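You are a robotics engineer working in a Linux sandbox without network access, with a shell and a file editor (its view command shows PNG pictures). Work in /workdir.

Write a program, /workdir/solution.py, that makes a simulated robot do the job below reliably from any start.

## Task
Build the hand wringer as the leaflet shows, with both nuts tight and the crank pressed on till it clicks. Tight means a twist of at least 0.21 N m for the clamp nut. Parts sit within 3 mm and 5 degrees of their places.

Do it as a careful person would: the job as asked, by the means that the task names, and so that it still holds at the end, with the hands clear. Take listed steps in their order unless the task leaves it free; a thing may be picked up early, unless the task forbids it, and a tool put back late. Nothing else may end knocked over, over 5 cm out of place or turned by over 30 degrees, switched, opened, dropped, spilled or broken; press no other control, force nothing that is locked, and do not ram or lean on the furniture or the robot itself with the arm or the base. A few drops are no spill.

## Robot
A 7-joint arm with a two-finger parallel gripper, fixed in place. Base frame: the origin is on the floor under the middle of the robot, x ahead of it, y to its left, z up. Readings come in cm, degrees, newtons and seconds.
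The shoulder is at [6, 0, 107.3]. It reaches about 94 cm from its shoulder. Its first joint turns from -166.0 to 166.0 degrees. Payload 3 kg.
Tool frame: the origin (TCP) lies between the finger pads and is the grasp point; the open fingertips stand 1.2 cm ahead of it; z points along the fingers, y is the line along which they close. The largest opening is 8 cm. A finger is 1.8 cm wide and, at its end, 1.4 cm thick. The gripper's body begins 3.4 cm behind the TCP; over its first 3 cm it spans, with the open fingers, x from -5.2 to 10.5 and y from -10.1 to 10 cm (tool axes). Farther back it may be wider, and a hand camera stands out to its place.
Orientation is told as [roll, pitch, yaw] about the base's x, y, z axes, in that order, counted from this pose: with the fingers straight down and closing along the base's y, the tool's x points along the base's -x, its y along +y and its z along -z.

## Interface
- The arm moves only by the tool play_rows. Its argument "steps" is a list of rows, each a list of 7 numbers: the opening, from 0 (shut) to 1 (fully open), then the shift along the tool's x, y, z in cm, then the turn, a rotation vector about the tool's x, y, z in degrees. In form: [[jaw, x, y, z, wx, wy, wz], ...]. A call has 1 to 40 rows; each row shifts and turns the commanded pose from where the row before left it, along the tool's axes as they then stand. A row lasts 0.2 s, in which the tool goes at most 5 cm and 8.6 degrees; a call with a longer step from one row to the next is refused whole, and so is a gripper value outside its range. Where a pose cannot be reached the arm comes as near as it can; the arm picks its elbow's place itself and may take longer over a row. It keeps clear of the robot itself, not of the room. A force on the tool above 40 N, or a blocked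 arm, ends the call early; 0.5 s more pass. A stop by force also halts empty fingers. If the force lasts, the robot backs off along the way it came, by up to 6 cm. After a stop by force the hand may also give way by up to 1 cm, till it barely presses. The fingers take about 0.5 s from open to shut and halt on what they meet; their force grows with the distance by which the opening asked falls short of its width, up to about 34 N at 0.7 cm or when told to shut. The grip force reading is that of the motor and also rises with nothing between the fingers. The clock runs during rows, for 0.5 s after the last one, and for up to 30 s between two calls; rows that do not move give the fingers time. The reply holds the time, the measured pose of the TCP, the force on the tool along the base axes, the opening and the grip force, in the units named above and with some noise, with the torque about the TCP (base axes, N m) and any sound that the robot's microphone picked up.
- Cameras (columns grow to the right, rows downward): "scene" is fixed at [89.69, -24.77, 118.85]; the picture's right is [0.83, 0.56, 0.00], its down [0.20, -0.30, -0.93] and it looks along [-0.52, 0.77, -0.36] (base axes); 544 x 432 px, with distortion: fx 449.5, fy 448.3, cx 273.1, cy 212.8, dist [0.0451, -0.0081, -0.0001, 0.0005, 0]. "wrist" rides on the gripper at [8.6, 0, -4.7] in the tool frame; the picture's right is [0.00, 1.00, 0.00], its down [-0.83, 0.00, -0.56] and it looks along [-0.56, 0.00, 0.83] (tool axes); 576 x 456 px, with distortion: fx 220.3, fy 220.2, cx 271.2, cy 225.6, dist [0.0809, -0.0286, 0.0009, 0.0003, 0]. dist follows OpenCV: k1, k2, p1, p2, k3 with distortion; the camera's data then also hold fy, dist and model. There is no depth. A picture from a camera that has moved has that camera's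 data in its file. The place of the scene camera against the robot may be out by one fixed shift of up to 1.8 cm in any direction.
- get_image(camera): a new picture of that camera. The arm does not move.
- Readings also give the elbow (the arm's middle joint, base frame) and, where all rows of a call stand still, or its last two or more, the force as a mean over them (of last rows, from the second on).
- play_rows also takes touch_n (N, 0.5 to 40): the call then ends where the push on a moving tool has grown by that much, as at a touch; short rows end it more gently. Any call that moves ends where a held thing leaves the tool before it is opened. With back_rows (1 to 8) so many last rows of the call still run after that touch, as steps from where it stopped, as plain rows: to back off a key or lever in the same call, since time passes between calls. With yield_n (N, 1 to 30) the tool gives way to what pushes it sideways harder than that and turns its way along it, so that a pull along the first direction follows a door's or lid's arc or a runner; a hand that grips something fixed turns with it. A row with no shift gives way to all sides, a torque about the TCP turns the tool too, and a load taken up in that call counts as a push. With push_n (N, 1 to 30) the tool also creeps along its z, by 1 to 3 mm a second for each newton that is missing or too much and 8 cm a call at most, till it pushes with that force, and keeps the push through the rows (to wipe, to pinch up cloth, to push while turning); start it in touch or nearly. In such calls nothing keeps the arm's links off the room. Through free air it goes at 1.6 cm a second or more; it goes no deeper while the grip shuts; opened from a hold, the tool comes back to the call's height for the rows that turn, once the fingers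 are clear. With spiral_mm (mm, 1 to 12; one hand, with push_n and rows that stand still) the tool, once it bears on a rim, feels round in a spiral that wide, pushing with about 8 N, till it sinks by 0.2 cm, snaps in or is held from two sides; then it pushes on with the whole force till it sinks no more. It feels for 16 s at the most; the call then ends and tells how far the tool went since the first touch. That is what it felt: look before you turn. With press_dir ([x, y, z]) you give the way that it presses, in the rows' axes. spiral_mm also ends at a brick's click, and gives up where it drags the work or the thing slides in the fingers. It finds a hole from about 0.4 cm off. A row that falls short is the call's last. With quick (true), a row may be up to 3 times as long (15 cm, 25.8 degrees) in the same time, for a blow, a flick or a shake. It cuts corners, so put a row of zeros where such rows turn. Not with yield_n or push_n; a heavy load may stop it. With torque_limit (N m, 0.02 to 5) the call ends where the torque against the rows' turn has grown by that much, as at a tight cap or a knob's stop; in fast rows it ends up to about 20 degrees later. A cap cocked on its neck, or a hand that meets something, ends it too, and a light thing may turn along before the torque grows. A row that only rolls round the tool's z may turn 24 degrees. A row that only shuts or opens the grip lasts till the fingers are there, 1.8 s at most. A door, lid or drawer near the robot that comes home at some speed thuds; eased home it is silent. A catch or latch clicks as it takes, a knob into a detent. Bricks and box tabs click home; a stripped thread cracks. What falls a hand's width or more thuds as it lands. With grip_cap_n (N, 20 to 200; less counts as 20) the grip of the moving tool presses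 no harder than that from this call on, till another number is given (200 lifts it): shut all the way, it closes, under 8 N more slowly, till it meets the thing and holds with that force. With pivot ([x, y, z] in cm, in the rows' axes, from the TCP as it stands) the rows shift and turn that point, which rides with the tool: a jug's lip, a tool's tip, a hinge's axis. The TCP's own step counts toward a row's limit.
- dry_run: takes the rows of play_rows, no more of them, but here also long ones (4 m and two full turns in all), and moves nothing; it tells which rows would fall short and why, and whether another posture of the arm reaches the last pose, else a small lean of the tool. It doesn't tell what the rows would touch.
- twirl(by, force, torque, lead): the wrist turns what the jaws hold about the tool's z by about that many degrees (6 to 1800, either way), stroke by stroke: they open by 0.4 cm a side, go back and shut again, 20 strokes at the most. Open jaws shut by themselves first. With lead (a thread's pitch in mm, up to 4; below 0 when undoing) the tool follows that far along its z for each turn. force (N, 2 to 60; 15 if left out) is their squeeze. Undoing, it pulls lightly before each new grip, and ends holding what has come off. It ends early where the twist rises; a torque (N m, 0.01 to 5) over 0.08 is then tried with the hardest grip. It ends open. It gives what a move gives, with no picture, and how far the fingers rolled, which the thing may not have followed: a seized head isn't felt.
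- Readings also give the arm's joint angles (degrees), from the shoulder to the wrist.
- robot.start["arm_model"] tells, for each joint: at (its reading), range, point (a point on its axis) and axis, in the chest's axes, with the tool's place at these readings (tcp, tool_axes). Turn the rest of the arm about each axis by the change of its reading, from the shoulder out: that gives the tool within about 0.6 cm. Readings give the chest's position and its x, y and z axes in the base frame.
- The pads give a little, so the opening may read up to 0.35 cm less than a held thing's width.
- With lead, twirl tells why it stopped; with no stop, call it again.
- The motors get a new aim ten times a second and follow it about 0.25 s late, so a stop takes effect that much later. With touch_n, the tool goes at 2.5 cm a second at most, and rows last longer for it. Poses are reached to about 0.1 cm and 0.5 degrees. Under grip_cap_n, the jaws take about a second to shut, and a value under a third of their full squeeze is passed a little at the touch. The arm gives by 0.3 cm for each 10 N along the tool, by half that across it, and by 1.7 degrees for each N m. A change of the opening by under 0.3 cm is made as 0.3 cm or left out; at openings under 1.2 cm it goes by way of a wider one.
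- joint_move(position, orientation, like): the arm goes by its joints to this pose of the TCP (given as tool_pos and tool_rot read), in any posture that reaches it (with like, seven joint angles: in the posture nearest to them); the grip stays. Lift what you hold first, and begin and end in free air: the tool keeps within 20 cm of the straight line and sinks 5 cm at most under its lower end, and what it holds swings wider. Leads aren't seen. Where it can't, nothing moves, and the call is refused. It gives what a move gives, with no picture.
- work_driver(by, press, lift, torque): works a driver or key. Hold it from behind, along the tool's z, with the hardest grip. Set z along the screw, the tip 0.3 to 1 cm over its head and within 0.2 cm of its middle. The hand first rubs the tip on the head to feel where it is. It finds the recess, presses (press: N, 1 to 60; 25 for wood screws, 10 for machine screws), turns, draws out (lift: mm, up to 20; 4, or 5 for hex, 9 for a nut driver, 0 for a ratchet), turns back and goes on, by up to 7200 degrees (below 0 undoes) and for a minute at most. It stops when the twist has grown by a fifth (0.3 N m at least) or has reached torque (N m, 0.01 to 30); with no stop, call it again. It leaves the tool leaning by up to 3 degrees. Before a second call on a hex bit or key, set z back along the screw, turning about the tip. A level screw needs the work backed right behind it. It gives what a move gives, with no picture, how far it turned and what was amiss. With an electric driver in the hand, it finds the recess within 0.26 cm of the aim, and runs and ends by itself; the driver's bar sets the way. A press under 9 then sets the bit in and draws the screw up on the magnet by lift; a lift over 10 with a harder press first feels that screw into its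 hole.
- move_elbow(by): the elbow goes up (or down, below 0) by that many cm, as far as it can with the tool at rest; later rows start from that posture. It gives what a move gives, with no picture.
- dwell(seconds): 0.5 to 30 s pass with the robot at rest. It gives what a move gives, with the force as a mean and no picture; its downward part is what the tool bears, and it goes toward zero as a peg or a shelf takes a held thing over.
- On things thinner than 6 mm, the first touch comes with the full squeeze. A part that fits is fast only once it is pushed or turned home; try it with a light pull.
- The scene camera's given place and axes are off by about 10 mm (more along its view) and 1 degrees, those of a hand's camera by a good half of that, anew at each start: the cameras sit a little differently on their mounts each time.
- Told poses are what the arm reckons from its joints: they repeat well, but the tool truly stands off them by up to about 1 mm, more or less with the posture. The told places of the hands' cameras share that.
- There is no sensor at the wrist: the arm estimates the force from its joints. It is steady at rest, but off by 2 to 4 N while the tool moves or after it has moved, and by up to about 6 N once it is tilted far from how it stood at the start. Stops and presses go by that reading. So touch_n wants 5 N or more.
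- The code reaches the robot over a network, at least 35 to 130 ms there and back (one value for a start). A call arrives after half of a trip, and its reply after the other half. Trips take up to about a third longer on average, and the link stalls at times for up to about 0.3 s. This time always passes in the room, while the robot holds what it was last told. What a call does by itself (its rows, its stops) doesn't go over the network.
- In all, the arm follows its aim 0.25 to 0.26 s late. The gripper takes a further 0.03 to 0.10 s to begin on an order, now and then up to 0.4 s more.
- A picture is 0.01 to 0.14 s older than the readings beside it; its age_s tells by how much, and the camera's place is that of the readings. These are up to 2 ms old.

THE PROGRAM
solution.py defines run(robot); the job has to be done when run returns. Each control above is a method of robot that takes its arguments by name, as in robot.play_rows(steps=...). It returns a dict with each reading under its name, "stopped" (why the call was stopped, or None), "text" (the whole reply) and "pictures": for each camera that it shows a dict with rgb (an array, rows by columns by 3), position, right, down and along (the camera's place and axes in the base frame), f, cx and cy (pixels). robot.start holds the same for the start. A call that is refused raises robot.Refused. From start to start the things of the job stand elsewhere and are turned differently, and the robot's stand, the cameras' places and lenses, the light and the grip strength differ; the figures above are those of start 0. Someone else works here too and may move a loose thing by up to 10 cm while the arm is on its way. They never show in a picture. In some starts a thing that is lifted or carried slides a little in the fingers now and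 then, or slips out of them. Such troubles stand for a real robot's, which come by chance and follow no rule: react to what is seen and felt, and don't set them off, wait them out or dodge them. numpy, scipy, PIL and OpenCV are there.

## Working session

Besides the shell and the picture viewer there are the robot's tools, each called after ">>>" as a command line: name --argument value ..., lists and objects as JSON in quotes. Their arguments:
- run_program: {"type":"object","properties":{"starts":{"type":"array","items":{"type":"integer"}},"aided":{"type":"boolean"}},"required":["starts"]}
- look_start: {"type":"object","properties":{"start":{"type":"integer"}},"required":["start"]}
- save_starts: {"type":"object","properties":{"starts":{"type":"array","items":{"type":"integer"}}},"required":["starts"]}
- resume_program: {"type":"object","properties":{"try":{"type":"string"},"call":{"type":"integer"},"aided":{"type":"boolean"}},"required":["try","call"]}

Start 0 reads:
clock: 0.0
tool_pos: [34.76, 14.84, 110.31]
tool_rot: [-0.1, 0.0, -0.1]
ft_force: [0.0, 0.0, 0.0]
wrist_torque: [0.0, 0.0, 0.0]
width: 7.99
grip_force: 0.0
joint angles: [25.2, -42.7, 1.8, 152.3, 1.2, 70.4, 26.2]
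elbow: [-8.0, -6.31, 136.12]
chest position: [-0.01, -0.01, 107.31]
chest axes: [[1.0, 0.0, 0.0], [0.0, 1.0, 0.0], [0.0, 0.0, 1.0]]
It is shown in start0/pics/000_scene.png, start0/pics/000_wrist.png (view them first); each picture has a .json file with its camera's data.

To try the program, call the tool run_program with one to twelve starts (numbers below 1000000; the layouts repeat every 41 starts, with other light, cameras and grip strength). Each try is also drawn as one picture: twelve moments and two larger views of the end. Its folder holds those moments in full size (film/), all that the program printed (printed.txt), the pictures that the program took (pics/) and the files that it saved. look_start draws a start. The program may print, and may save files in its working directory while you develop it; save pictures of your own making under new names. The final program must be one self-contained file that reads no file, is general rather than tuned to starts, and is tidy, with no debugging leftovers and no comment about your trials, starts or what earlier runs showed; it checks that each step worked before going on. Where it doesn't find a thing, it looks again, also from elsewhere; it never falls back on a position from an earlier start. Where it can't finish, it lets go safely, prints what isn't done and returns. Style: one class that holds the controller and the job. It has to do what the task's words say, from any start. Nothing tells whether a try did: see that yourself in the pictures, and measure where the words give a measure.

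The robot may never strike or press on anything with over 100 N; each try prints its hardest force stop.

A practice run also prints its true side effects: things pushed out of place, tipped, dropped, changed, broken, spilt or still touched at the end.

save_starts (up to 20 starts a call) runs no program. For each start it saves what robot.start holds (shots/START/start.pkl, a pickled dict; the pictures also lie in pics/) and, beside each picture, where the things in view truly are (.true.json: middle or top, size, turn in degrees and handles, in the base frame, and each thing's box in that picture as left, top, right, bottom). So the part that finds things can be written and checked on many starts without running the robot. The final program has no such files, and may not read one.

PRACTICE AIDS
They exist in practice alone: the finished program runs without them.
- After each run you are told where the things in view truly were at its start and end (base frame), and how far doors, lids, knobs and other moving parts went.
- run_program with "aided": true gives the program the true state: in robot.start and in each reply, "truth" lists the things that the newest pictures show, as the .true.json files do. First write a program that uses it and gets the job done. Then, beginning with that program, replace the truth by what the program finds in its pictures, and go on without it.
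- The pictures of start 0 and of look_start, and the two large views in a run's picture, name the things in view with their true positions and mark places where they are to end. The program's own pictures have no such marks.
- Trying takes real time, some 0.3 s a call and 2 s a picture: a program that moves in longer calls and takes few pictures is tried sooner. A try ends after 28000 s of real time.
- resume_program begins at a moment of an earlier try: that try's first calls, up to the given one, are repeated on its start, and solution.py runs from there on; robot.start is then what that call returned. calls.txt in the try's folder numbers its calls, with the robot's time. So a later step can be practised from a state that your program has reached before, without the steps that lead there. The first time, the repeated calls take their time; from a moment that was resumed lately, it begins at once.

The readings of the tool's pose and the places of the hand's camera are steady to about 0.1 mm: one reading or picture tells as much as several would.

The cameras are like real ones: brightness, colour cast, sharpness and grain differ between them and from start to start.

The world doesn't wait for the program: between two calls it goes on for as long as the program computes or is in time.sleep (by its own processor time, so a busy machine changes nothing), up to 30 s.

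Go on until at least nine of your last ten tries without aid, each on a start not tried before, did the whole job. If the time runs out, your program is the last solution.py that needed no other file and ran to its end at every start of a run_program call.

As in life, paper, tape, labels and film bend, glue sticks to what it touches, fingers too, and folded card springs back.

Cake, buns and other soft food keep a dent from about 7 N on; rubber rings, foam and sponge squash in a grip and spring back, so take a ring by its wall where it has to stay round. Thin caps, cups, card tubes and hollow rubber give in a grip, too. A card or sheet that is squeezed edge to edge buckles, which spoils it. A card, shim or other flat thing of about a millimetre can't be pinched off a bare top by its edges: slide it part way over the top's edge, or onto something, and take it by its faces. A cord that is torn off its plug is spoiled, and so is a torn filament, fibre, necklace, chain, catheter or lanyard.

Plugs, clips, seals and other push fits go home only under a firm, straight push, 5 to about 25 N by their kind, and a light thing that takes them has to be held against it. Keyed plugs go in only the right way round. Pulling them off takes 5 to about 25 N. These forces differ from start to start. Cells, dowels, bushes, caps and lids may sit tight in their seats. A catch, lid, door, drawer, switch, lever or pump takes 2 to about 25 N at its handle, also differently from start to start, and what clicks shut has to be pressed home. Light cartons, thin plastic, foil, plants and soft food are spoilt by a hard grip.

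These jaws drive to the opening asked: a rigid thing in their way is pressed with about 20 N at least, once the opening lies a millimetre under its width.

```bash
cd /workdir; ls -laR . | head -50; cat start0/pics/*.json; nproc; free -g; python3 -c "import cv2, scipy, numpy; print(cv2.__version__, scipy.__version__, numpy.__version__)"; pip list 2>/dev/null
```

```text
.:
total 16
drwxr-xr-x  4 agent agent 4096 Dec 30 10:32 .
drwxr-xr-x 22 root  root  4096 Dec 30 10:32 ..
drwxr-xr-x  2 agent agent 4096 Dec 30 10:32 pics
drwxr-xr-x  3 agent agent 4096 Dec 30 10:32 start0

./pics:
total 8
drwxr-xr-x 2 agent agent 4096 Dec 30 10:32 .
drwxr-xr-x 4 agent agent 4096 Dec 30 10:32 ..

./start0:
total 12
drwxr-xr-x 3 agent agent 4096 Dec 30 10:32 .
drwxr-xr-x 4 agent agent 4096 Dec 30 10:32 ..
drwxr-xr-x 2 agent agent 4096 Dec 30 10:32 pics

./start0/pics:
total 808
drwxr-xr-x 2 agent agent   4096 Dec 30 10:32 .
drwxr-xr-x 3 agent agent   4096 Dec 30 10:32 ..
-rw-r--r-- 1 agent agent    275 Jan  1  1970 000_scene.json
-rw-r--r-- 1 agent agent 358001 Jan  1  1970 000_scene.png
-rw-r--r-- 1 agent agent    271 Jan  1  1970 000_wrist.json
-rw-r--r-- 1 agent agent 448205 Jan  1  1970 000_wrist.png
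{"position": [89.69, -24.77, 118.85], "right": [0.8295, 0.5585, 0.0], "down": [0.2032, -0.3018, -0.9315], "along": [-0.5202, 0.7727, -0.3638], "f": 449.5, "cx": 273.1, "cy": 212.8, "fy": 448.3, "dist": [0.0451, -0.0081, -0.0001, 0.0005, 0], "model": "radial", "age_s": 0.019}{"position": [26.19, 14.89, 115.0], "right": [0.0012, 1.0, -0.0033], "down": [0.8273, 0.0008, 0.5617], "along": [0.5617, -0.0034, -0.8273], "f": 220.3, "cx": 271.2, "cy": 225.6, "fy": 220.2, "dist": [0.0809, -0.0286, 0.0009, 0.0003, 0], "model": "radial", "age_s": 0.023}2
               total        used        free      shared  buff/cache   available
Mem:               3           0           3           0           0           3
Swap:              0           0           0
4.12.0 1.16.1 2.3.5
```

View /workdir/start0/pics/000_scene.png

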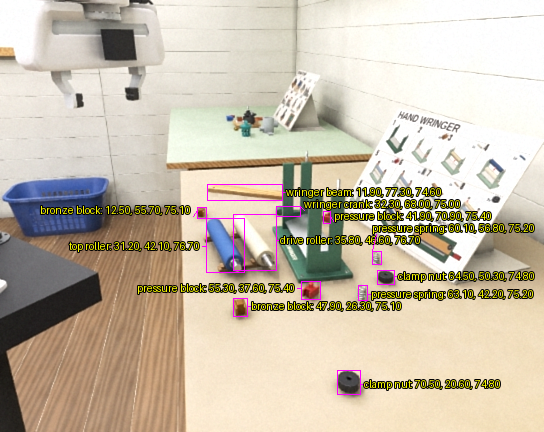

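View /workdir/start0/pics/000_wrist.png

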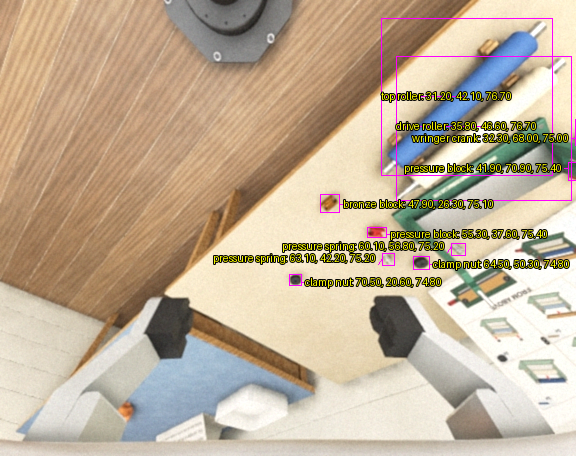

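>>> save_starts --starts '[0,1,2,3,4,5,6,7,8,9,10,11,12,13,14,15,16,17,18,19]'

```text
shots/0: start.pkl, pics/000_scene.true.json, pics/000_wrist.true.json
shots/1: start.pkl, pics/000_scene.true.json, pics/000_wrist.true.json
shots/2: start.pkl, pics/000_scene.true.json, pics/000_wrist.true.json
shots/3: start.pkl, pics/000_scene.true.json, pics/000_wrist.true.json
shots/4: start.pkl, pics/000_scene.true.json, pics/000_wrist.true.json
shots/5: start.pkl, pics/000_scene.true.json, pics/000_wrist.true.json
shots/6: start.pkl, pics/000_scene.true.json, pics/000_wrist.true.json
shots/7: start.pkl, pics/000_scene.true.json, pics/000_wrist.true.json
shots/8: start.pkl, pics/000_scene.true.json, pics/000_wrist.true.json
shots/9: start.pkl, pics/000_scene.true.json, pics/000_wrist.true.json
shots/10: start.pkl, pics/000_scene.true.json, pics/000_wrist.true.json
shots/11: start.pkl, pics/000_scene.true.json, pics/000_wrist.true.json
shots/12: start.pkl, pics/000_scene.true.json, pics/000_wrist.true.json
shots/13: start.pkl, pics/000_scene.true.json, pics/000_wrist.true.json
shots/14: start.pkl, pics/000_scene.true.json, pics/000_wrist.true.json
shots/15: start.pkl, pics/000_scene.true.json, pics/000_wrist.true.json
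shots/16: start.pkl, pics/000_scene.true.json, pics/000_wrist.true.json
shots/17: start.pkl, pics/000_scene.true.json, pics/000_wrist.true.json
shots/18: start.pkl, pics/000_scene.true.json, pics/000_wrist.true.json
shots/19: start.pkl, pics/000_scene.true.json, pics/000_wrist.true.json
```

>>> look_start --start 1

```text
clock: 0.0
tool_pos: [8.73, 41.2, 112.4]
tool_rot: [-0.1, -0.1, 0.0]
ft_force: [0.0, 0.0, 0.0]
wrist_torque: [0.0, 0.0, 0.0]
width: 8.0
grip_force: 0.1
joint angles: [70.8, -26.5, 13.5, 136.9, 6.3, 69.1, 80.7]
elbow: [1.88, -5.9, 139.19]
chest position: [0.01, 0.0, 107.31]
chest axes: [[1.0, 0.0, 0.0], [0.0, 1.0, 0.0], [0.0, 0.0, 1.0]]
pictures: runs/002_start1/pics/000_scene.png, runs/002_start1/pics/000_wrist.png
```

```bash
cd /workdir; ls -R shots/0 runs; cat shots/0/pics/000_scene.true.json; echo; cat shots/0/pics/000_wrist.true.json; python3 -c "
import pickle
d=pickle.load(open('shots/0/start.pkl','rb'))
for k,v in d.items():
    if k=='pictures':
        for c,p in v.items(): print(c,{a:(b if a!='rgb' else b.shape) for a,b in p.items()})
    else: print(k,repr(v))
"
```

```text
runs:
002_start1

runs/002_start1:
pics

runs/002_start1/pics:
000_scene.json
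000_scene.png
000_wrist.json
000_wrist.png

shots/0:
pics
start.pkl

shots/0/pics:
000_scene.json
000_scene.png
000_scene.true.json
000_wrist.json
000_wrist.png
000_wrist.true.json
{"time_s": 0.0, "things": [{"name": "drive roller", "centre": [35.8, 46.6, 76.7], "size": [3.8, 3.8, 26.2], "yaw": -127.0, "tilt": 90, "foot_top_z": [74.6, 78.8], "box": [233, 214, 276, 270]}, {"name": "top roller", "centre": [31.2, 42.1, 76.7], "size": [3.8, 3.8, 24.4], "yaw": -127.0, "tilt": 90, "foot_top_z": [74.6, 78.8], "box": [206, 218, 244, 272]}, {"name": "bronze block", "centre": [12.5, 55.7, 75.1], "size": [1.9, 3.0, 2.2], "yaw": -146.0, "tilt": 0, "foot_top_z": [74.0, 76.2], "box": [197, 207, 206, 218]}, {"name": "pressure block", "centre": [41.9, 70.9, 75.4], "size": [1.9, 3.0, 2.8], "yaw": -85.0, "tilt": 0, "foot_top_z": [74.0, 76.8], "box": [323, 211, 330, 223]}, {"name": "pressure spring", "centre": [60.1, 56.8, 75.2], "size": [1.5, 1.5, 2.4], "yaw": 84.0, "tilt": 0, "foot_top_z": [74.0, 76.4], "box": [372, 251, 381, 264]}, {"name": "bronze block", "centre": [47.9, 26.3, 75.1], "size": [1.9, 3.0, 2.2], "yaw": -133.0, "tilt": 0, "foot_top_z": [74.0, 76.2], "box": [233, 298, 247, 316]}, {"name": "pressure block", "centre": [55.3, 37.6, 75.4], "size": [1.9, 3.0, 2.8], "yaw": 175.0, "tilt": 0, "foot_top_z": [74.0, 76.8], "box": [301, 281, 320, 299]}, {"name": "pressure spring", "centre": [63.1, 42.2, 75.2], "size": [1.5, 1.5, 2.4], "yaw": 177.0, "tilt": 0, "foot_top_z": [74.0, 76.4], "box": [358, 285, 367, 300]}, {"name": "wringer beam", "centre": [11.9, 77.3, 74.6], "size": [25.0, 4.6, 1.2], "yaw": -164.0, "tilt": 0, "foot_top_z": [74.0, 75.2], "box": [207, 184, 282, 200]}, {"name": "clamp nut", "centre": [64.5, 50.3, 74.8], "size": [3.0, 3.0, 1.6], "yaw": -39.0, "tilt": 0, "foot_top_z":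 [74.0, 75.6], "box": [377, 270, 394, 284]}, {"name": "clamp nut", "centre": [70.5, 20.6, 74.8], "size": [3.0, 3.0, 1.6], "yaw": 65.0, "tilt": 0, "foot_top_z": [74.0, 75.6], "box": [337, 370, 360, 394]}, {"name": "wringer crank", "centre": [32.3, 68.0, 75.0], "size": [7.7, 2.1, 6.6], "yaw": 34.0, "tilt": 90, "foot_top_z": [74.0, 76.1], "box": [276, 206, 300, 216]}]}
{"time_s": 0.0, "things": [{"name": "drive roller", "centre": [35.8, 46.6, 76.7], "size": [3.8, 3.8, 26.2], "yaw": -127.0, "tilt": 90, "foot_top_z": [74.6, 78.8], "box": [396, 56, 571, 200]}, {"name": "top roller", "centre": [31.2, 42.1, 76.7], "size": [3.8, 3.8, 24.4], "yaw": -127.0, "tilt": 90, "foot_top_z": [74.6, 78.8], "box": [381, 18, 552, 175]}, {"name": "bronze block", "centre": [12.5, 55.7, 75.1], "size": [1.9, 3.0, 2.2], "yaw": -146.0, "tilt": 0, "foot_top_z": [74.0, 76.2]}, {"name": "pressure block", "centre": [41.9, 70.9, 75.4], "size": [1.9, 3.0, 2.8], "yaw": -85.0, "tilt": 0, "foot_top_z": [74.0, 76.8], "box": [568, 162, 594, 180]}, {"name": "pressure spring", "centre": [60.1, 56.8, 75.2], "size": [1.5, 1.5, 2.4], "yaw": 84.0, "tilt": 0, "foot_top_z": [74.0, 76.4], "box": [451, 243, 465, 255]}, {"name": "bronze block", "centre": [47.9, 26.3, 75.1], "size": [1.9, 3.0, 2.2], "yaw": -133.0, "tilt": 0, "foot_top_z": [74.0, 76.2], "box": [320, 194, 339, 212]}, {"name": "pressure block", "centre": [55.3, 37.6, 75.4], "size": [1.9, 3.0, 2.8], "yaw": 175.0, "tilt": 0, "foot_top_z": [74.0, 76.8], "box": [367, 227, 386, 237]}, {"name": "pressure spring", "centre": [63.1, 42.2, 75.2], "size": [1.5, 1.5, 2.4], "yaw": 177.0, "tilt": 0, "foot_top_z": [74.0, 76.4], "box": [382, 253, 394, 265]}, {"name": "wringer beam", "centre": [11.9, 77.3, 74.6], "size": [25.0, 4.6, 1.2], "yaw": -164.0, "tilt": 0, "foot_top_z":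 [74.0, 75.2]}, {"name": "clamp nut", "centre": [64.5, 50.3, 74.8], "size": [3.0, 3.0, 1.6], "yaw": -39.0, "tilt": 0, "foot_top_z": [74.0, 75.6], "box": [413, 256, 429, 269]}, {"name": "clamp nut", "centre": [70.5, 20.6, 74.8], "size": [3.0, 3.0, 1.6], "yaw": 65.0, "tilt": 0, "foot_top_z": [74.0, 75.6], "box": [289, 274, 301, 285]}, {"name": "wringer crank", "centre": [32.3, 68.0, 75.0], "size": [7.7, 2.1, 6.6], "yaw": 34.0, "tilt": 90, "foot_top_z": [74.0, 76.1], "box": [575, 119, 605, 145]}]}stopped None
text 'clock: 0.0\ntool_pos: [34.76, 14.84, 110.31]\ntool_rot: [-0.1, 0.0, -0.1]\nft_force: [0.0, 0.0, 0.0]\nwrist_torque: [0.0, 0.0, 0.0]\nwidth: 7.99\ngrip_force: 0.0\njoint angles: [25.2, -42.7, 1.8, 152.3, 1.2, 70.4, 26.2]\nelbow: [-8.0, -6.31, 136.12]\nchest position: [-0.01, -0.01, 107.31]\nchest axes: [[1.0, 0.0, 0.0], [0.0, 1.0, 0.0], [0.0, 0.0, 1.0]]'
clock 0.0
tool_pos [34.76, 14.84, 110.31]
tool_rot [-0.1, 0.0, -0.1]
ft_force [0.0, 0.0, 0.0]
wrist_torque [0.0, 0.0, 0.0]
width 7.99
grip_force 0.0
joint angles [25.2, -42.7, 1.8, 152.3, 1.2, 70.4, 26.2]
elbow [-8.0, -6.31, 136.12]
chest position [-0.01, -0.01, 107.31]
chest axes [[1.0, 0.0, 0.0], [0.0, 1.0, 0.0], [0.0, 0.0, 1.0]]
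scene {'position': array([ 89.69, -24.77, 118.85]), 'right': array([0.8295, 0.5585, 0.    ]), 'down': array([ 0.2032, -0.3018, -0.9315]), 'along': array([-0.5202,  0.7727, -0.3638]), 'f': 449.5, 'cx': 273.1, 'cy': 212.8, 'fy': 448.3, 'dist': array([ 0.0451, -0.0081, -0.0001,  0.0005,  0.    ]), 'model': 'radial', 'age_s': 0.019, 'rgb': (432, 544, 3)}
wrist {'position': array([ 26.19,  14.89, 115.  ]), 'right': array([ 0.0012,  1.    , -0.0033]), 'down': array([8.273e-01, 8.000e-04, 5.617e-01]), 'along': array([ 0.5617, -0.0034, -0.8273]), 'f': 220.3, 'cx': 271.2, 'cy': 225.6, 'fy': 220.2, 'dist': array([ 0.0809, -0.0286,  0.0009,  0.0003,  0.    ]), 'model': 'radial', 'age_s': 0.023, 'rgb': (456, 576, 3)}
arm_model {'at': [25.24, -42.69, 1.81, 152.28, 1.24, 70.44, 26.21], 'range': [[-164.0, 164.0], [-99.0, 99.0], [-164.0, 164.0], [6.0, 174.0], [-164.0, 164.0], [-33.0, 179.0], [-209.0, 119.0]], 'point': [[6.0, 0.0, 0.0], [6.0, 0.0, 0.0], [-13.38, -9.14, 23.23], [-8.01, -6.32, 28.82], [26.87, 11.01, 23.71], [26.87, 11.01, 23.71], [34.77, 14.87, 13.0]], 'axis': [[0.0, 0.0, 1.0], [-0.4264, 0.9045, 0.0], [-0.6133, -0.2891, 0.7351], [-0.4472, 0.8942, -0.0214], [0.8457, 0.415, -0.3355], [-0.4408, 0.8976, -0.001], [-0.0002, -0.0012, -1.0]], 'slides': [False, False, False, False, False, False, False], 'tcp': [34.76, 14.86, 3.0], 'tool_axes': [[-1.0, 0.0009, 0.0002], [0.0009, 1.0, -0.0012], [-0.0002, -0.0012, -1.0]]}
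```

View /workdir/runs/002_start1/pics/000_scene.png

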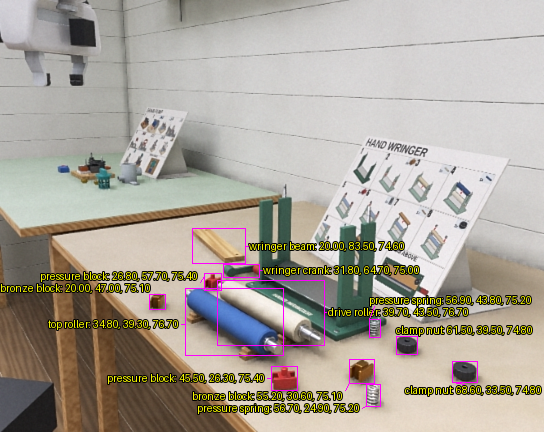

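View /workdir/runs/002_start1/pics/000_wrist.png

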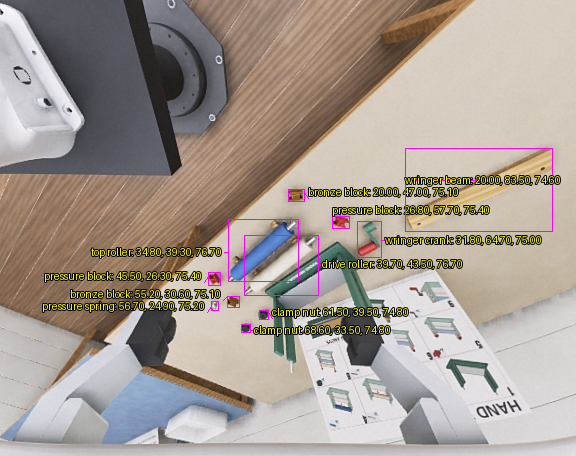

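```bash
cd /workdir; python3 -c "
import pickle,json,cv2,numpy as np
for s in range(20):
    d=pickle.load(open(f'shots/{s}/start.pkl','rb'))
    t=json.load(open(f'shots/{s}/pics/000_scene.true.json'))['things']
    print(s,d['tool_pos'],d['tool_rot'],d['joint angles'],d['chest position'],d['pictures']['scene']['position'], d['pictures']['scene']['rgb'].shape, d['pictures']['wrist']['rgb'].shape, d['pictures']['wrist']['f'])
    for x in t: print('    ',x['name'],x['centre'],x['size'],x['yaw'],x['tilt'],x['foot_top_z'])
" | head -150
python3 -c "
import pickle,cv2,numpy as np
for k in range(2):
    ims=[]
    for s in range(k*9,k*9+9):
        d=pickle.load(open(f'shots/{s}/start.pkl','rb'))
        ims.append(cv2.resize(d['pictures']['scene']['rgb'][:,:,::-1],(544,432)))
    cv2.imwrite(f'pics/scenes{k}.png',np.vstack([np.hstack(ims[i*3:i*3+3]) for i in range(3)]))
"
```

```text
0 [34.76, 14.84, 110.31] [-0.1, 0.0, -0.1] [25.2, -42.7, 1.8, 152.3, 1.2, 70.4, 26.2] [-0.01, -0.01, 107.31] [ 89.69 -24.77 118.85] (432, 544, 3) (456, 576, 3) 220.3
     drive roller [35.8, 46.6, 76.7] [3.8, 3.8, 26.2] -127.0 90 [74.6, 78.8]
     top roller [31.2, 42.1, 76.7] [3.8, 3.8, 24.4] -127.0 90 [74.6, 78.8]
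     bronze block [12.5, 55.7, 75.1] [1.9, 3.0, 2.2] -146.0 0 [74.0, 76.2]
     pressure block [41.9, 70.9, 75.4] [1.9, 3.0, 2.8] -85.0 0 [74.0, 76.8]
     pressure spring [60.1, 56.8, 75.2] [1.5, 1.5, 2.4] 84.0 0 [74.0, 76.4]
     bronze block [47.9, 26.3, 75.1] [1.9, 3.0, 2.2] -133.0 0 [74.0, 76.2]
     pressure block [55.3, 37.6, 75.4] [1.9, 3.0, 2.8] 175.0 0 [74.0, 76.8]
     pressure spring [63.1, 42.2, 75.2] [1.5, 1.5, 2.4] 177.0 0 [74.0, 76.4]
     wringer beam [11.9, 77.3, 74.6] [25.0, 4.6, 1.2] -164.0 0 [74.0, 75.2]
     clamp nut [64.5, 50.3, 74.8] [3.0, 3.0, 1.6] -39.0 0 [74.0, 75.6]
     clamp nut [70.5, 20.6, 74.8] [3.0, 3.0, 1.6] 65.0 0 [74.0, 75.6]
     wringer crank [32.3, 68.0, 75.0] [7.7, 2.1, 6.6] 34.0 90 [74.0, 76.1]
1 [8.73, 41.2, 112.4] [-0.1, -0.1, 0.0] [70.8, -26.5, 13.5, 136.9, 6.3, 69.1, 80.7] [0.01, 0.0, 107.31] [ 53.93 -36.19 113.22] (432, 544, 3) (456, 576, 3) 220.3
     drive roller [39.7, 43.5, 76.7] [3.8, 3.8, 26.2] -132.0 90 [74.6, 78.8]
     top roller [34.8, 39.3, 76.7] [3.8, 3.8, 24.4] -132.0 90 [74.6, 78.8]
     bronze block [20.0, 47.0, 75.1] [1.9, 3.0, 2.2] 6.0 0 [74.0, 76.2]
     pressure block [26.8, 57.7, 75.4] [1.9, 3.0, 2.8] 162.0 0 [74.0, 76.8]
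     pressure spring [56.9, 43.8, 75.2] [1.5, 1.5, 2.4] -83.0 0 [74.0, 76.4]
     bronze block [55.2, 30.6, 75.1] [1.9, 3.0, 2.2] 146.0 0 [74.0, 76.2]
     pressure block [45.5, 26.3, 75.4] [1.9, 3.0, 2.8] 108.0 0 [74.0, 76.8]
     pressure spring [56.7, 24.9, 75.2] [1.5, 1.5, 2.4] 15.0 0 [74.0, 76.4]
     wringer beam [20.0, 83.5, 74.6] [25.0, 4.6, 1.2] -55.0 0 [74.0, 75.2]
     clamp nut [68.6, 33.5, 74.8] [3.0, 3.0, 1.6] 168.0 0 [74.0, 75.6]
     clamp nut [61.5, 39.5, 74.8] [3.0, 3.0, 1.6] 28.0 0 [74.0, 75.6]
     wringer crank [31.8, 64.7, 75.0] [7.7, 2.1, 6.6] 40.0 90 [74.0, 76.1]
2 [4.47, 48.09, 111.9] [0.0, 0.0, 0.0] [59.7, -15.5, 29.6, 126.1, 8.3, 67.6, 85.2] [0.01, 0.01, 107.31] [ 47.78 -40.18 119.93] (432, 544, 3) (456, 576, 3) 220.3
     drive roller [24.0, 44.4, 76.7] [3.8, 3.8, 26.2] -131.0 90 [74.6, 78.8]
     top roller [19.1, 40.1, 76.7] [3.8, 3.8, 24.4] -131.0 90 [74.6, 78.8]
     bronze block [8.7, 55.3, 75.1] [1.9, 3.0, 2.2] 31.0 0 [74.0, 76.2]
     pressure block [33.1, 67.1, 75.4] [1.9, 3.0, 2.8] 62.0 0 [74.0, 76.8]
     pressure spring [32.2, 26.5, 75.2] [1.5, 1.5, 2.4] -48.0 0 [74.0, 76.4]
     bronze block [16.3, 33.0, 75.1] [1.9, 3.0, 2.2] -15.0 0 [74.0, 76.2]
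     pressure block [44.3, 56.4, 75.4] [1.9, 3.0, 2.8] -119.0 0 [74.0, 76.8]
     pressure spring [48.9, 44.4, 75.2] [1.5, 1.5, 2.4] 151.0 0 [74.0, 76.4]
     wringer beam [11.9, 83.2, 74.6] [25.0, 4.6, 1.2] -162.0 0 [74.0, 75.2]
     clamp nut [68.9, 34.7, 74.8] [3.0, 3.0, 1.6] -38.0 0 [74.0, 75.6]
     clamp nut [47.0, 34.0, 74.8] [3.0, 3.0, 1.6] 41.0 0 [74.0, 75.6]
     wringer crank [19.4, 69.1, 75.0] [7.7, 2.1, 6.6] 59.0 90 [74.0, 76.1]
     roller rest [21.1, 42.4, 74.7] [16.6, 11.6, 1.4] -41.0 0 [74.0, 75.4]
3 [55.11, 1.91, 107.67] [0.0, 0.0, 0.0] [2.0, -9.7, 0.2, 128.9, 0.0, 60.8, 2.2] [0.0, 0.0, 107.32] [ 44.41 -59.99 122.67] (432, 544, 3) (456, 576, 3) 220.3
     drive roller [49.3, 7.0, 76.7] [3.8, 3.8, 26.2] 175.0 90 [74.6, 78.8]
     top roller [43.0, 8.5, 76.7] [3.8, 3.8, 24.4] 175.0 90 [74.6, 78.8]
     bronze block [36.4, 30.3, 75.1] [1.9, 3.0, 2.2] -159.0 0 [74.0, 76.2]
     pressure block [50.3, 26.0, 75.4] [1.9, 3.0, 2.8] 16.0 0 [74.0, 76.8]
     pressure spring [72.7, 17.7, 75.2] [1.5, 1.5, 2.4] -72.0 0 [74.0, 76.4]
     bronze block [41.0, -8.3, 75.1] [1.9, 3.0, 2.2] -14.0 0 [74.0, 76.2]
     pressure block [58.6, -12.8, 75.4] [1.9, 3.0, 2.8] 154.0 0 [74.0, 76.8]
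     pressure spring [57.9, -7.4, 75.2] [1.5, 1.5, 2.4] 55.0 0 [74.0, 76.4]
     wringer beam [45.8, 43.9, 74.6] [25.0, 4.6, 1.2] 80.0 0 [74.0, 75.2]
     clamp nut [72.0, 6.7, 74.8] [3.0, 3.0, 1.6] 95.0 0 [74.0, 75.6]
     clamp nut [70.3, 1.0, 74.8] [3.0, 3.0, 1.6] 142.0 0 [74.0, 75.6]
     wringer crank [67.5, 32.5, 75.0] [7.7, 2.1, 6.6] -32.0 90 [74.0, 76.1]
     roller rest [46.0, 8.2, 74.7] [16.6, 11.6, 1.4] -95.0 0 [74.0, 75.4]
     wringer leaflet [87.3, 8.8, 87.3] [42.0, 19.3, 26.5] -84.0 0 [74.0, 100.5]
4 [37.86, 40.27, 111.07] [0.0, 0.0, 0.0] [51.5, -7.4, 0.1, 121.2, 0.0, 66.2, 51.6] [0.01, -0.02, 107.31] [ 45.29 -58.2  130.72] (432, 544, 3) (456, 576, 3) 220.3
     drive roller [62.4, 8.0, 76.7] [3.8, 3.8, 26.2] 169.0 90 [74.6, 78.8]
     top roller [56.2, 10.0, 76.7] [3.8, 3.8, 24.4] 169.0 90 [74.6, 78.8]
     bronze block [69.5, 33.2, 75.1] [1.9, 3.0, 2.2] 116.0 0 [74.0, 76.2]
     pressure block [55.7, 39.9, 75.4] [1.9, 3.0, 2.8] 16.0 0 [74.0, 76.8]
     pressure spring [80.1, -5.6, 75.2] [1.5, 1.5, 2.4] -109.0 0 [74.0, 76.4]
     bronze block [54.9, -8.2, 75.1] [1.9, 3.0, 2.2] -162.0 0 [74.0, 76.2]
     pressure block [56.2, -13.3, 75.4] [1.9, 3.0, 2.8] -60.0 0 [74.0, 76.8]
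     pressure spring [70.8, -3.2, 75.2] [1.5, 1.5, 2.4] 164.0 0 [74.0, 76.4]
     wringer beam [74.1, 46.6, 74.6] [25.0, 4.6, 1.2] -172.0 0 [74.0, 75.2]
     clamp nut [85.8, -6.9, 74.8] [3.0, 3.0, 1.6] -56.0 0 [74.0, 75.6]
     clamp nut [87.9, 19.6, 74.8] [3.0, 3.0, 1.6] -79.0 0 [74.0, 75.6]
     wringer crank [83.5, 32.5, 75.0] [7.7, 2.1, 6.6] -32.0 90 [74.0, 76.1]
5 [-1.97, 47.94, 107.82] [-0.1, 0.1, -0.1] [52.9, -15.1, 43.9, 129.4, 11.9, 62.2, 90.2] [0.02, -0.01, 107.3] [ 70.35 -38.24 129.55] (432, 544, 3) (456, 576, 3) 220.3
     drive roller [24.9, 32.7, 76.7] [3.8, 3.8, 26.2] -134.0 90 [74.6, 78.8]
     top roller [19.8, 28.7, 76.7] [3.8, 3.8, 24.4] -134.0 90 [74.6, 78.8]
     bronze block [11.7, 43.2, 75.1] [1.9, 3.0, 2.2] 171.0 0 [74.0, 76.2]
     pressure block [3.0, 45.6, 75.4] [1.9, 3.0, 2.8] 119.0 0 [74.0, 76.8]
     pressure spring [56.5, 32.1, 75.2] [1.5, 1.5, 2.4] 12.0 0 [74.0, 76.4]
     bronze block [38.2, 21.2, 75.1] [1.9, 3.0, 2.2] -74.0 0 [74.0, 76.2]
     pressure block [49.9, 39.3, 75.4] [1.9, 3.0, 2.8] 81.0 0 [74.0, 76.8]
     pressure spring [61.5, 22.2, 75.2] [1.5, 1.5, 2.4] -37.0 0 [74.0, 76.4]
     wringer beam [1.2, 60.1, 74.6] [25.0, 4.6, 1.2] 146.0 0 [74.0, 75.2]
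     clamp nut [71.7, 39.3, 74.8] [3.0, 3.0, 1.6] -69.0 0 [74.0, 75.6]
     clamp nut [59.1, 17.9, 74.8] [3.0, 3.0, 1.6] -49.0 0 [74.0, 75.6]
     wringer crank [23.8, 65.9, 75.0] [7.7, 2.1, 6.6] 84.0 90 [74.0, 76.1]
     roller rest [21.9, 30.9, 74.7] [16.6, 11.6, 1.4] -44.0 0 [74.0, 75.4]
6 [40.56, 26.8, 117.88] [0.0, 0.1, 0.0] [35.5, -22.2, 2.0, 125.9, 0.8, 76.4, 37.1] [0.01, 0.0, 107.3] [-46.78  23.01 129.21] (432, 544, 3) (456, 576, 3) 220.3
     drive roller [29.5, 30.5, 76.7] [3.8, 3.8, 26.2] -134.0 90 [74.6, 78.8]
     top roller [24.4, 26.5, 76.7] [3.8, 3.8, 24.4] -134.0 90 [74.6, 78.8]
     bronze block [25.3, 16.4, 75.1] [1.9, 3.0, 2.2] 50.0 0 [74.0, 76.2]
     pressure block [17.8, 51.1, 75.4] [1.9, 3.0, 2.8] -61.0 0 [74.0, 76.8]
     pressure spring [51.9, 39.4, 75.2] [1.5, 1.5, 2.4] -87.0 0 [74.0, 76.4]
     bronze block [48.8, 18.5, 75.1] [1.9, 3.0, 2.2] -140.0 0 [74.0, 76.2]
     pressure block [61.3, 29.4, 75.4] [1.9, 3.0, 2.8] 33.0 0 [74.0, 76.8]
     pressure spring [36.5, 30.8, 75.2] [1.5, 1.5, 2.4] -112.0 0 [74.0, 76.4]
     wringer beam [8.8, 58.8, 74.6] [25.0, 4.6, 1.2] 53.0 0 [74.0, 75.2]
     clamp nut [55.5, 23.8, 74.8] [3.0, 3.0, 1.6] -80.0 0 [74.0, 75.6]
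     clamp nut [60.6, 17.0, 74.8] [3.0, 3.0, 1.6] -46.0 0 [74.0, 75.6]
     wringer crank [25.7, 54.6, 75.0] [7.7, 2.1, 6.6] 43.0 90 [74.0, 76.1]
7 [-7.49, 44.94, 107.4] [0.1, 0.0, 0.0] [71.0, -16.3, 33.7, 133.0, 10.2, 61.0, 98.6] [-0.0, 0.02, 107.28] [-50.43 138.36 135.2 ] (432, 544, 3) (456, 576, 3) 220.3
     drive roller [28.7, 34.8, 76.7] [3.8, 3.8, 26.2] -134.0 90 [74.6, 78.8]
     top roller [23.6, 30.8, 76.7] [3.8, 3.8, 24.4] -134.0 90 [74.6, 78.8]
     bronze block [15.9, 59.4, 75.1] [1.9, 3.0, 2.2] -150.0 0 [74.0, 76.2]
     pressure block [1.6, 67.6, 75.4] [1.9, 3.0, 2.8] -118.0 0 [74.0, 76.8]
     pressure spring [58.5, 23.6, 75.2] [1.5, 1.5, 2.4] 122.0 0 [74.0, 76.4]
     bronze block [40.2, 32.3, 75.1] [1.9, 3.0, 2.2] 152.0 0 [74.0, 76.2]
     pressure block [58.6, 30.9, 75.4] [1.9, 3.0, 2.8] -72.0 0 [74.0, 76.8]
     pressure spring [68.0, 38.1, 75.2] [1.5, 1.5, 2.4] 135.0 0 [74.0, 76.4]
     wringer beam [16.9, 78.3, 74.6] [25.0, 4.6, 1.2] 40.0 0 [74.0, 75.2]
     clamp nut [40.4, 59.5, 74.8] [3.0, 3.0, 1.6] -131.0 0 [74.0, 75.6]
     clamp nut [56.5, 36.3, 74.8] [3.0, 3.0, 1.6] 86.0 0 [74.0, 75.6]
     wringer crank [19.4, 66.7, 75.0] [7.7, 2.1, 6.6] 58.0 90 [74.0, 76.1]
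8 [32.55, 45.57, 107.6] [0.0, 0.0, 0.0] [58.4, -3.6, 1.3, 122.1, 0.1, 61.5, 59.7] [0.0, 0.01, 107.3] [ 62.24 -62.56 133.61] (432, 544, 3) (456, 576, 3) 220.3
     drive roller [31.0, 36.8, 76.7] [3.8, 3.8, 26.2] -135.0 90 [74.6, 78.8]
     top roller [25.8, 32.9, 76.7] [3.8, 3.8, 24.4] -135.0 90 [74.6, 78.8]
     bronze block [12.6, 61.9, 75.1] [1.9, 3.0, 2.2] 19.0 0 [74.0, 76.2]
     pressure block [16.0, 51.5, 75.4] [1.9, 3.0, 2.8] 65.0 0 [74.0, 76.8]
     pressure spring [48.5, 53.8, 75.2] [1.5, 1.5, 2.4] -146.0 0 [74.0, 76.4]
     bronze block [24.4, 25.4, 75.1] [1.9, 3.0, 2.2] 31.0 0 [74.0, 76.2]
     pressure block [42.9, 23.4, 75.4] [1.9, 3.0, 2.8] 99.0 0 [74.0, 76.8]
     pressure spring [45.3, 14.0, 75.2] [1.5, 1.5, 2.4] -149.0 0 [74.0, 76.4]
     wringer beam [9.9, 73.3, 74.6] [25.0, 4.6, 1.2] 60.0 0 [74.0, 75.2]
     clamp nut [50.2, 48.6, 74.8] [3.0, 3.0, 1.6] 114.0 0 [74.0, 75.6]
     clamp nut [51.4, 23.7, 74.8] [3.0, 3.0, 1.6] -170.0 0 [74.0, 75.6]
     wringer crank [22.8, 65.3, 75.0] [7.7, 2.1, 6.6] 53.0 90 [74.0, 76.1]
     roller rest [27.9, 35.0, 74.7] [16.6, 11.6, 1.4] -45.0 0 [74.0, 75.4]
     wringer leaflet [58.3, 68.3, 87.3] [42.0, 19.3, 26.5] -46.0 0 [74.0, 100.5]
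9 [36.84, 31.17, 117.25] [0.0, 0.0, 0.0] [43.6, -22.0, 1.5, 126.7, 0.6, 75.3, 44.8] [-0.0, 0.0, 107.29] [106.84 -32.87 124.69] (432, 544, 3) (456, 576, 3) 220.3
     drive roller [26.0, 45.0, 76.7] [3.8, 3.8, 26.2] -138.0 90 [74.6, 78.8]
     top roller [20.6, 41.4, 76.7] [3.8, 3.8, 24.4] -138.0 90 [74.6, 78.8]
     bronze block [33.7, 74.7, 75.1] [1.9, 3.0, 2.2] -115.0 0 [74.0, 76.2]
     pressure block [22.6, 59.6, 75.4] [1.9, 3.0, 2.8] -34.0 0 [74.0, 76.8]
     pressure spring [47.7, 60.0, 75.2] [1.5, 1.5, 2.4] -20.0 0 [74.0, 76.4]
     bronze block [54.7, 41.0, 75.1] [1.9, 3.0, 2.2] 108.0 0 [74.0, 76.2]
     pressure block [57.5, 49.1, 75.4] [1.9, 3.0, 2.8] -44.0 0 [74.0, 76.8]
     pressure spring [47.3, 38.5, 75.2] [1.5, 1.5, 2.4] 167.0 0 [74.0, 76.4]
     wringer beam [0.7, 76.7, 74.6] [25.0, 4.6, 1.2] -94.0 0 [74.0, 75.2]
     clamp nut [38.5, 33.3, 74.8] [3.0, 3.0, 1.6] 15.0 0 [74.0, 75.6]
     clamp nut [49.1, 32.8, 74.8] [3.0, 3.0, 1.6] -49.0 0 [74.0, 75.6]
     wringer crank [21.3, 68.2, 75.0] [7.7, 2.1, 6.6] 60.0 90 [74.0, 76.1]
10 [40.19, 8.5, 109.35] [-0.1, 0.0, 0.0] [13.1, -36.4, 0.8, 149.7, 0.4, 66.7, 13.6] [-0.01, 0.01, 107.3] [  49.76 -109.78  139.63] (432, 544, 3) (456, 576, 3) 220.3
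     drive roller [39.1, 37.6, 76.7] [3.8, 3.8, 26.2] -131.0 90 [74.6, 78.8]
     top roller [34.2, 33.3, 76.7] [3.8, 3.8, 24.4] -131.0 90 [74.6, 78.8]
     bronze block [14.2, 81.4, 75.1] [1.9, 3.0, 2.2] 164.0 0 [74.0, 76.2]
     pressure block [23.1, 57.4, 75.4] [1.9, 3.0, 2.8] -74.0 0 [74.0, 76.8]
     pressure spring [55.0, 24.4, 75.2] [1.5, 1.5, 2.4] 107.0 0 [74.0, 76.4]
     bronze block [45.3, 61.2, 75.1] [1.9, 3.0, 2.2] 164.0 0 [74.0, 76.2]
     pressure block [64.1, 25.6, 75.4] [1.9, 3.0, 2.8] -100.0 0 [74.0, 76.8]
     pressure spring [49.5, 19.6, 75.2] [1.5, 1.5, 2.4] -151.0 0 [74.0, 76.4]
     wringer beam [13.4, 63.5, 74.6] [25.0, 4.6, 1.2] 52.0 0 [74.0, 75.2]
     clamp nut [59.0, 37.2, 74.8] [3.0, 3.0, 1.6] 94.0 0 [74.0, 75.6]
     clamp nut [46.2, 15.7, 74.8] [3.0, 3.0, 1.6] -140.0 0 [74.0, 75.6]
     wringer crank [30.2, 66.0, 75.0] [7.7, 2.1, 6.6] 56.0 90 [74.0, 76.1]
     roller rest [36.2, 35.6, 74.7] [16.6, 11.6, 1.4] -41.0 0 [74.0, 75.4]Exception ignored on flushing sys.stdout:
BrokenPipeError: [Errno 32] Broken pipe
```

View /workdir/pics/scenes0.png

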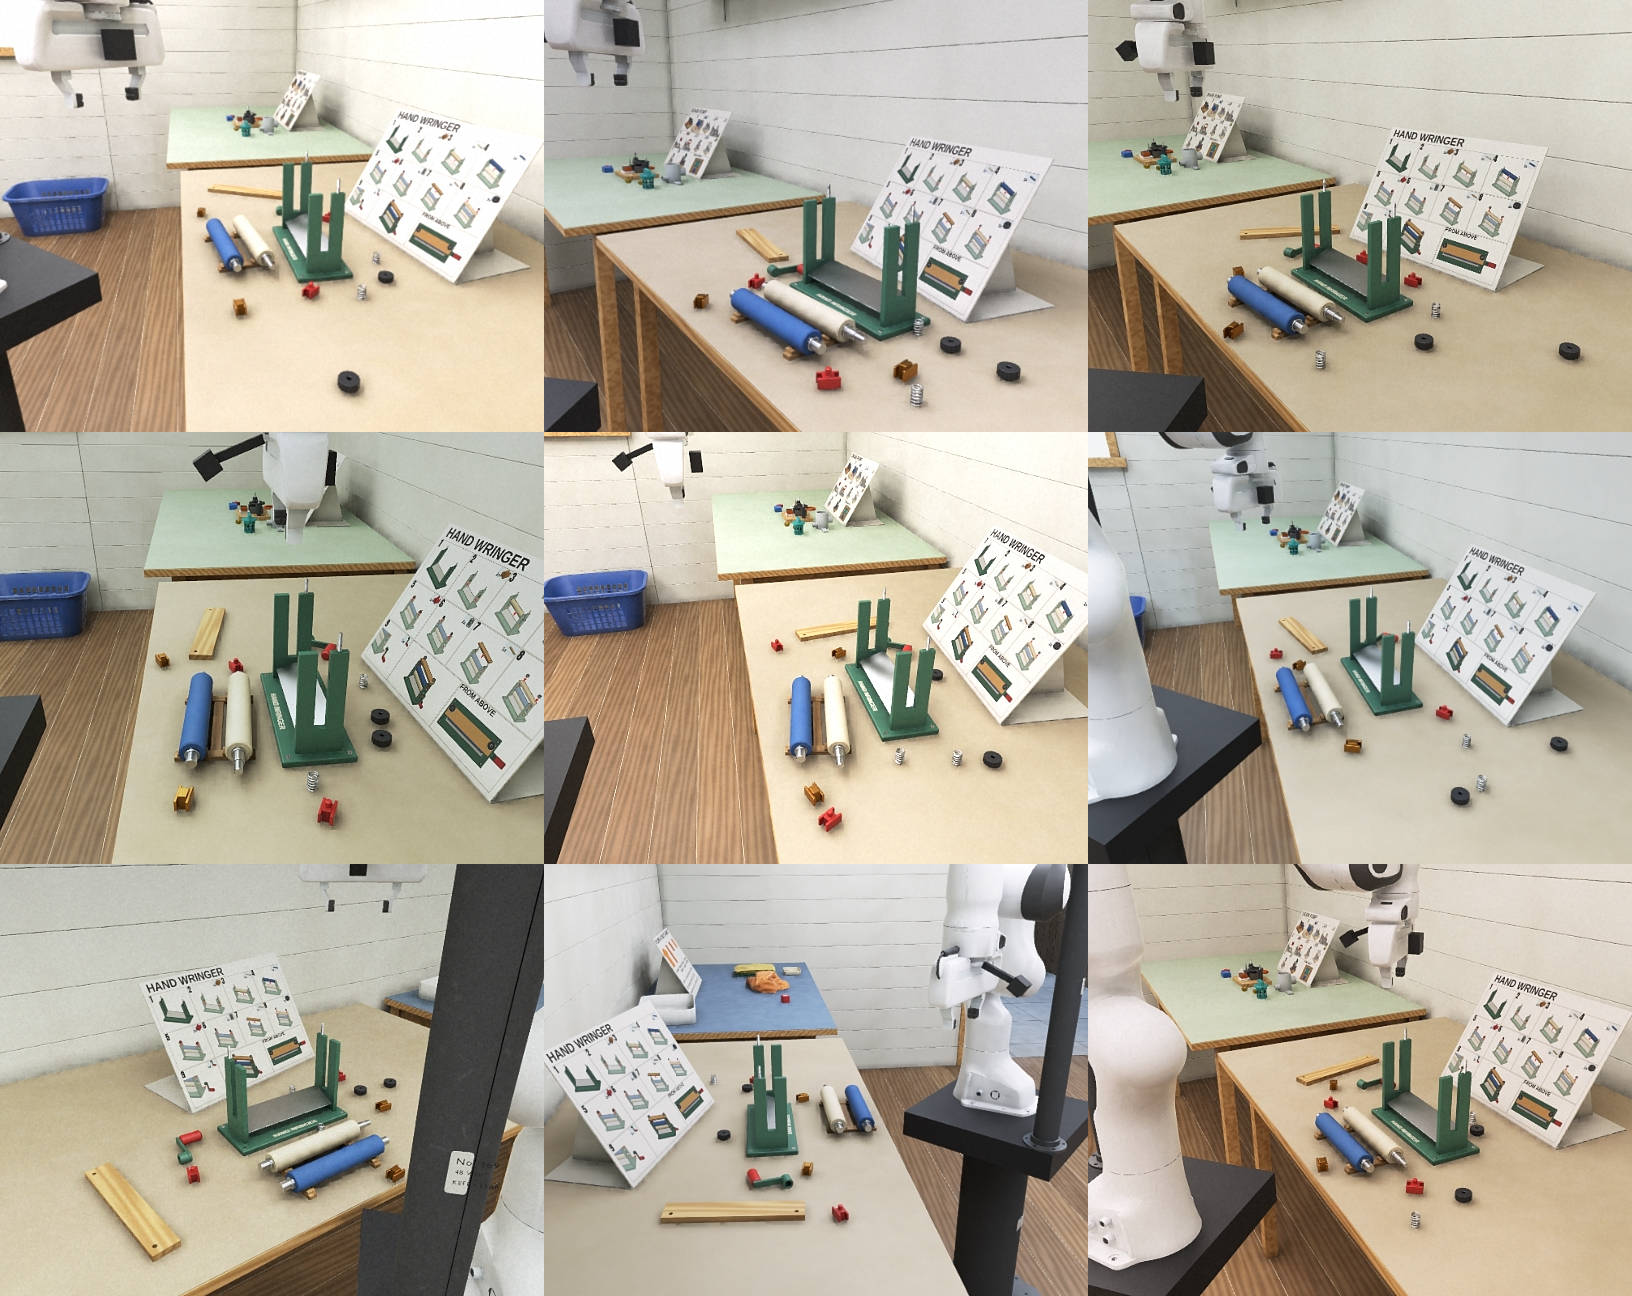

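>>> save_starts --starts '[20,21,22,23,24,25,26,27,28,29,30,31,32,33,34,35,36,37,38,39]'

```text
shots/20: start.pkl, pics/000_scene.true.json, pics/000_wrist.true.json
shots/21: start.pkl, pics/000_scene.true.json, pics/000_wrist.true.json
shots/22: start.pkl, pics/000_scene.true.json, pics/000_wrist.true.json
shots/23: start.pkl, pics/000_scene.true.json, pics/000_wrist.true.json
shots/24: start.pkl, pics/000_scene.true.json, pics/000_wrist.true.json
shots/25: start.pkl, pics/000_scene.true.json, pics/000_wrist.true.json
shots/26: start.pkl, pics/000_scene.true.json, pics/000_wrist.true.json
shots/27: start.pkl, pics/000_scene.true.json, pics/000_wrist.true.json
shots/28: start.pkl, pics/000_scene.true.json, pics/000_wrist.true.json
shots/29: start.pkl, pics/000_scene.true.json, pics/000_wrist.true.json
shots/30: start.pkl, pics/000_scene.true.json, pics/000_wrist.true.json
shots/31: start.pkl, pics/000_scene.true.json, pics/000_wrist.true.json
shots/32: start.pkl, pics/000_scene.true.json, pics/000_wrist.true.json
shots/33: start.pkl, pics/000_scene.true.json, pics/000_wrist.true.json
shots/34: start.pkl, pics/000_scene.true.json, pics/000_wrist.true.json
shots/35: start.pkl, pics/000_scene.true.json, pics/000_wrist.true.json
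shots/36: start.pkl, pics/000_scene.true.json, pics/000_wrist.true.json
shots/37: start.pkl, pics/000_scene.true.json, pics/000_wrist.true.json
shots/38: start.pkl, pics/000_scene.true.json, pics/000_wrist.true.json
shots/39: start.pkl, pics/000_scene.true.json, pics/000_wrist.true.json
```

>>> save_starts --starts '[40,41,42]'

```text
shots/40: start.pkl, pics/000_scene.true.json, pics/000_wrist.true.json
shots/41: start.pkl, pics/000_scene.true.json, pics/000_wrist.true.json
shots/42: start.pkl, pics/000_scene.true.json, pics/000_wrist.true.json
```

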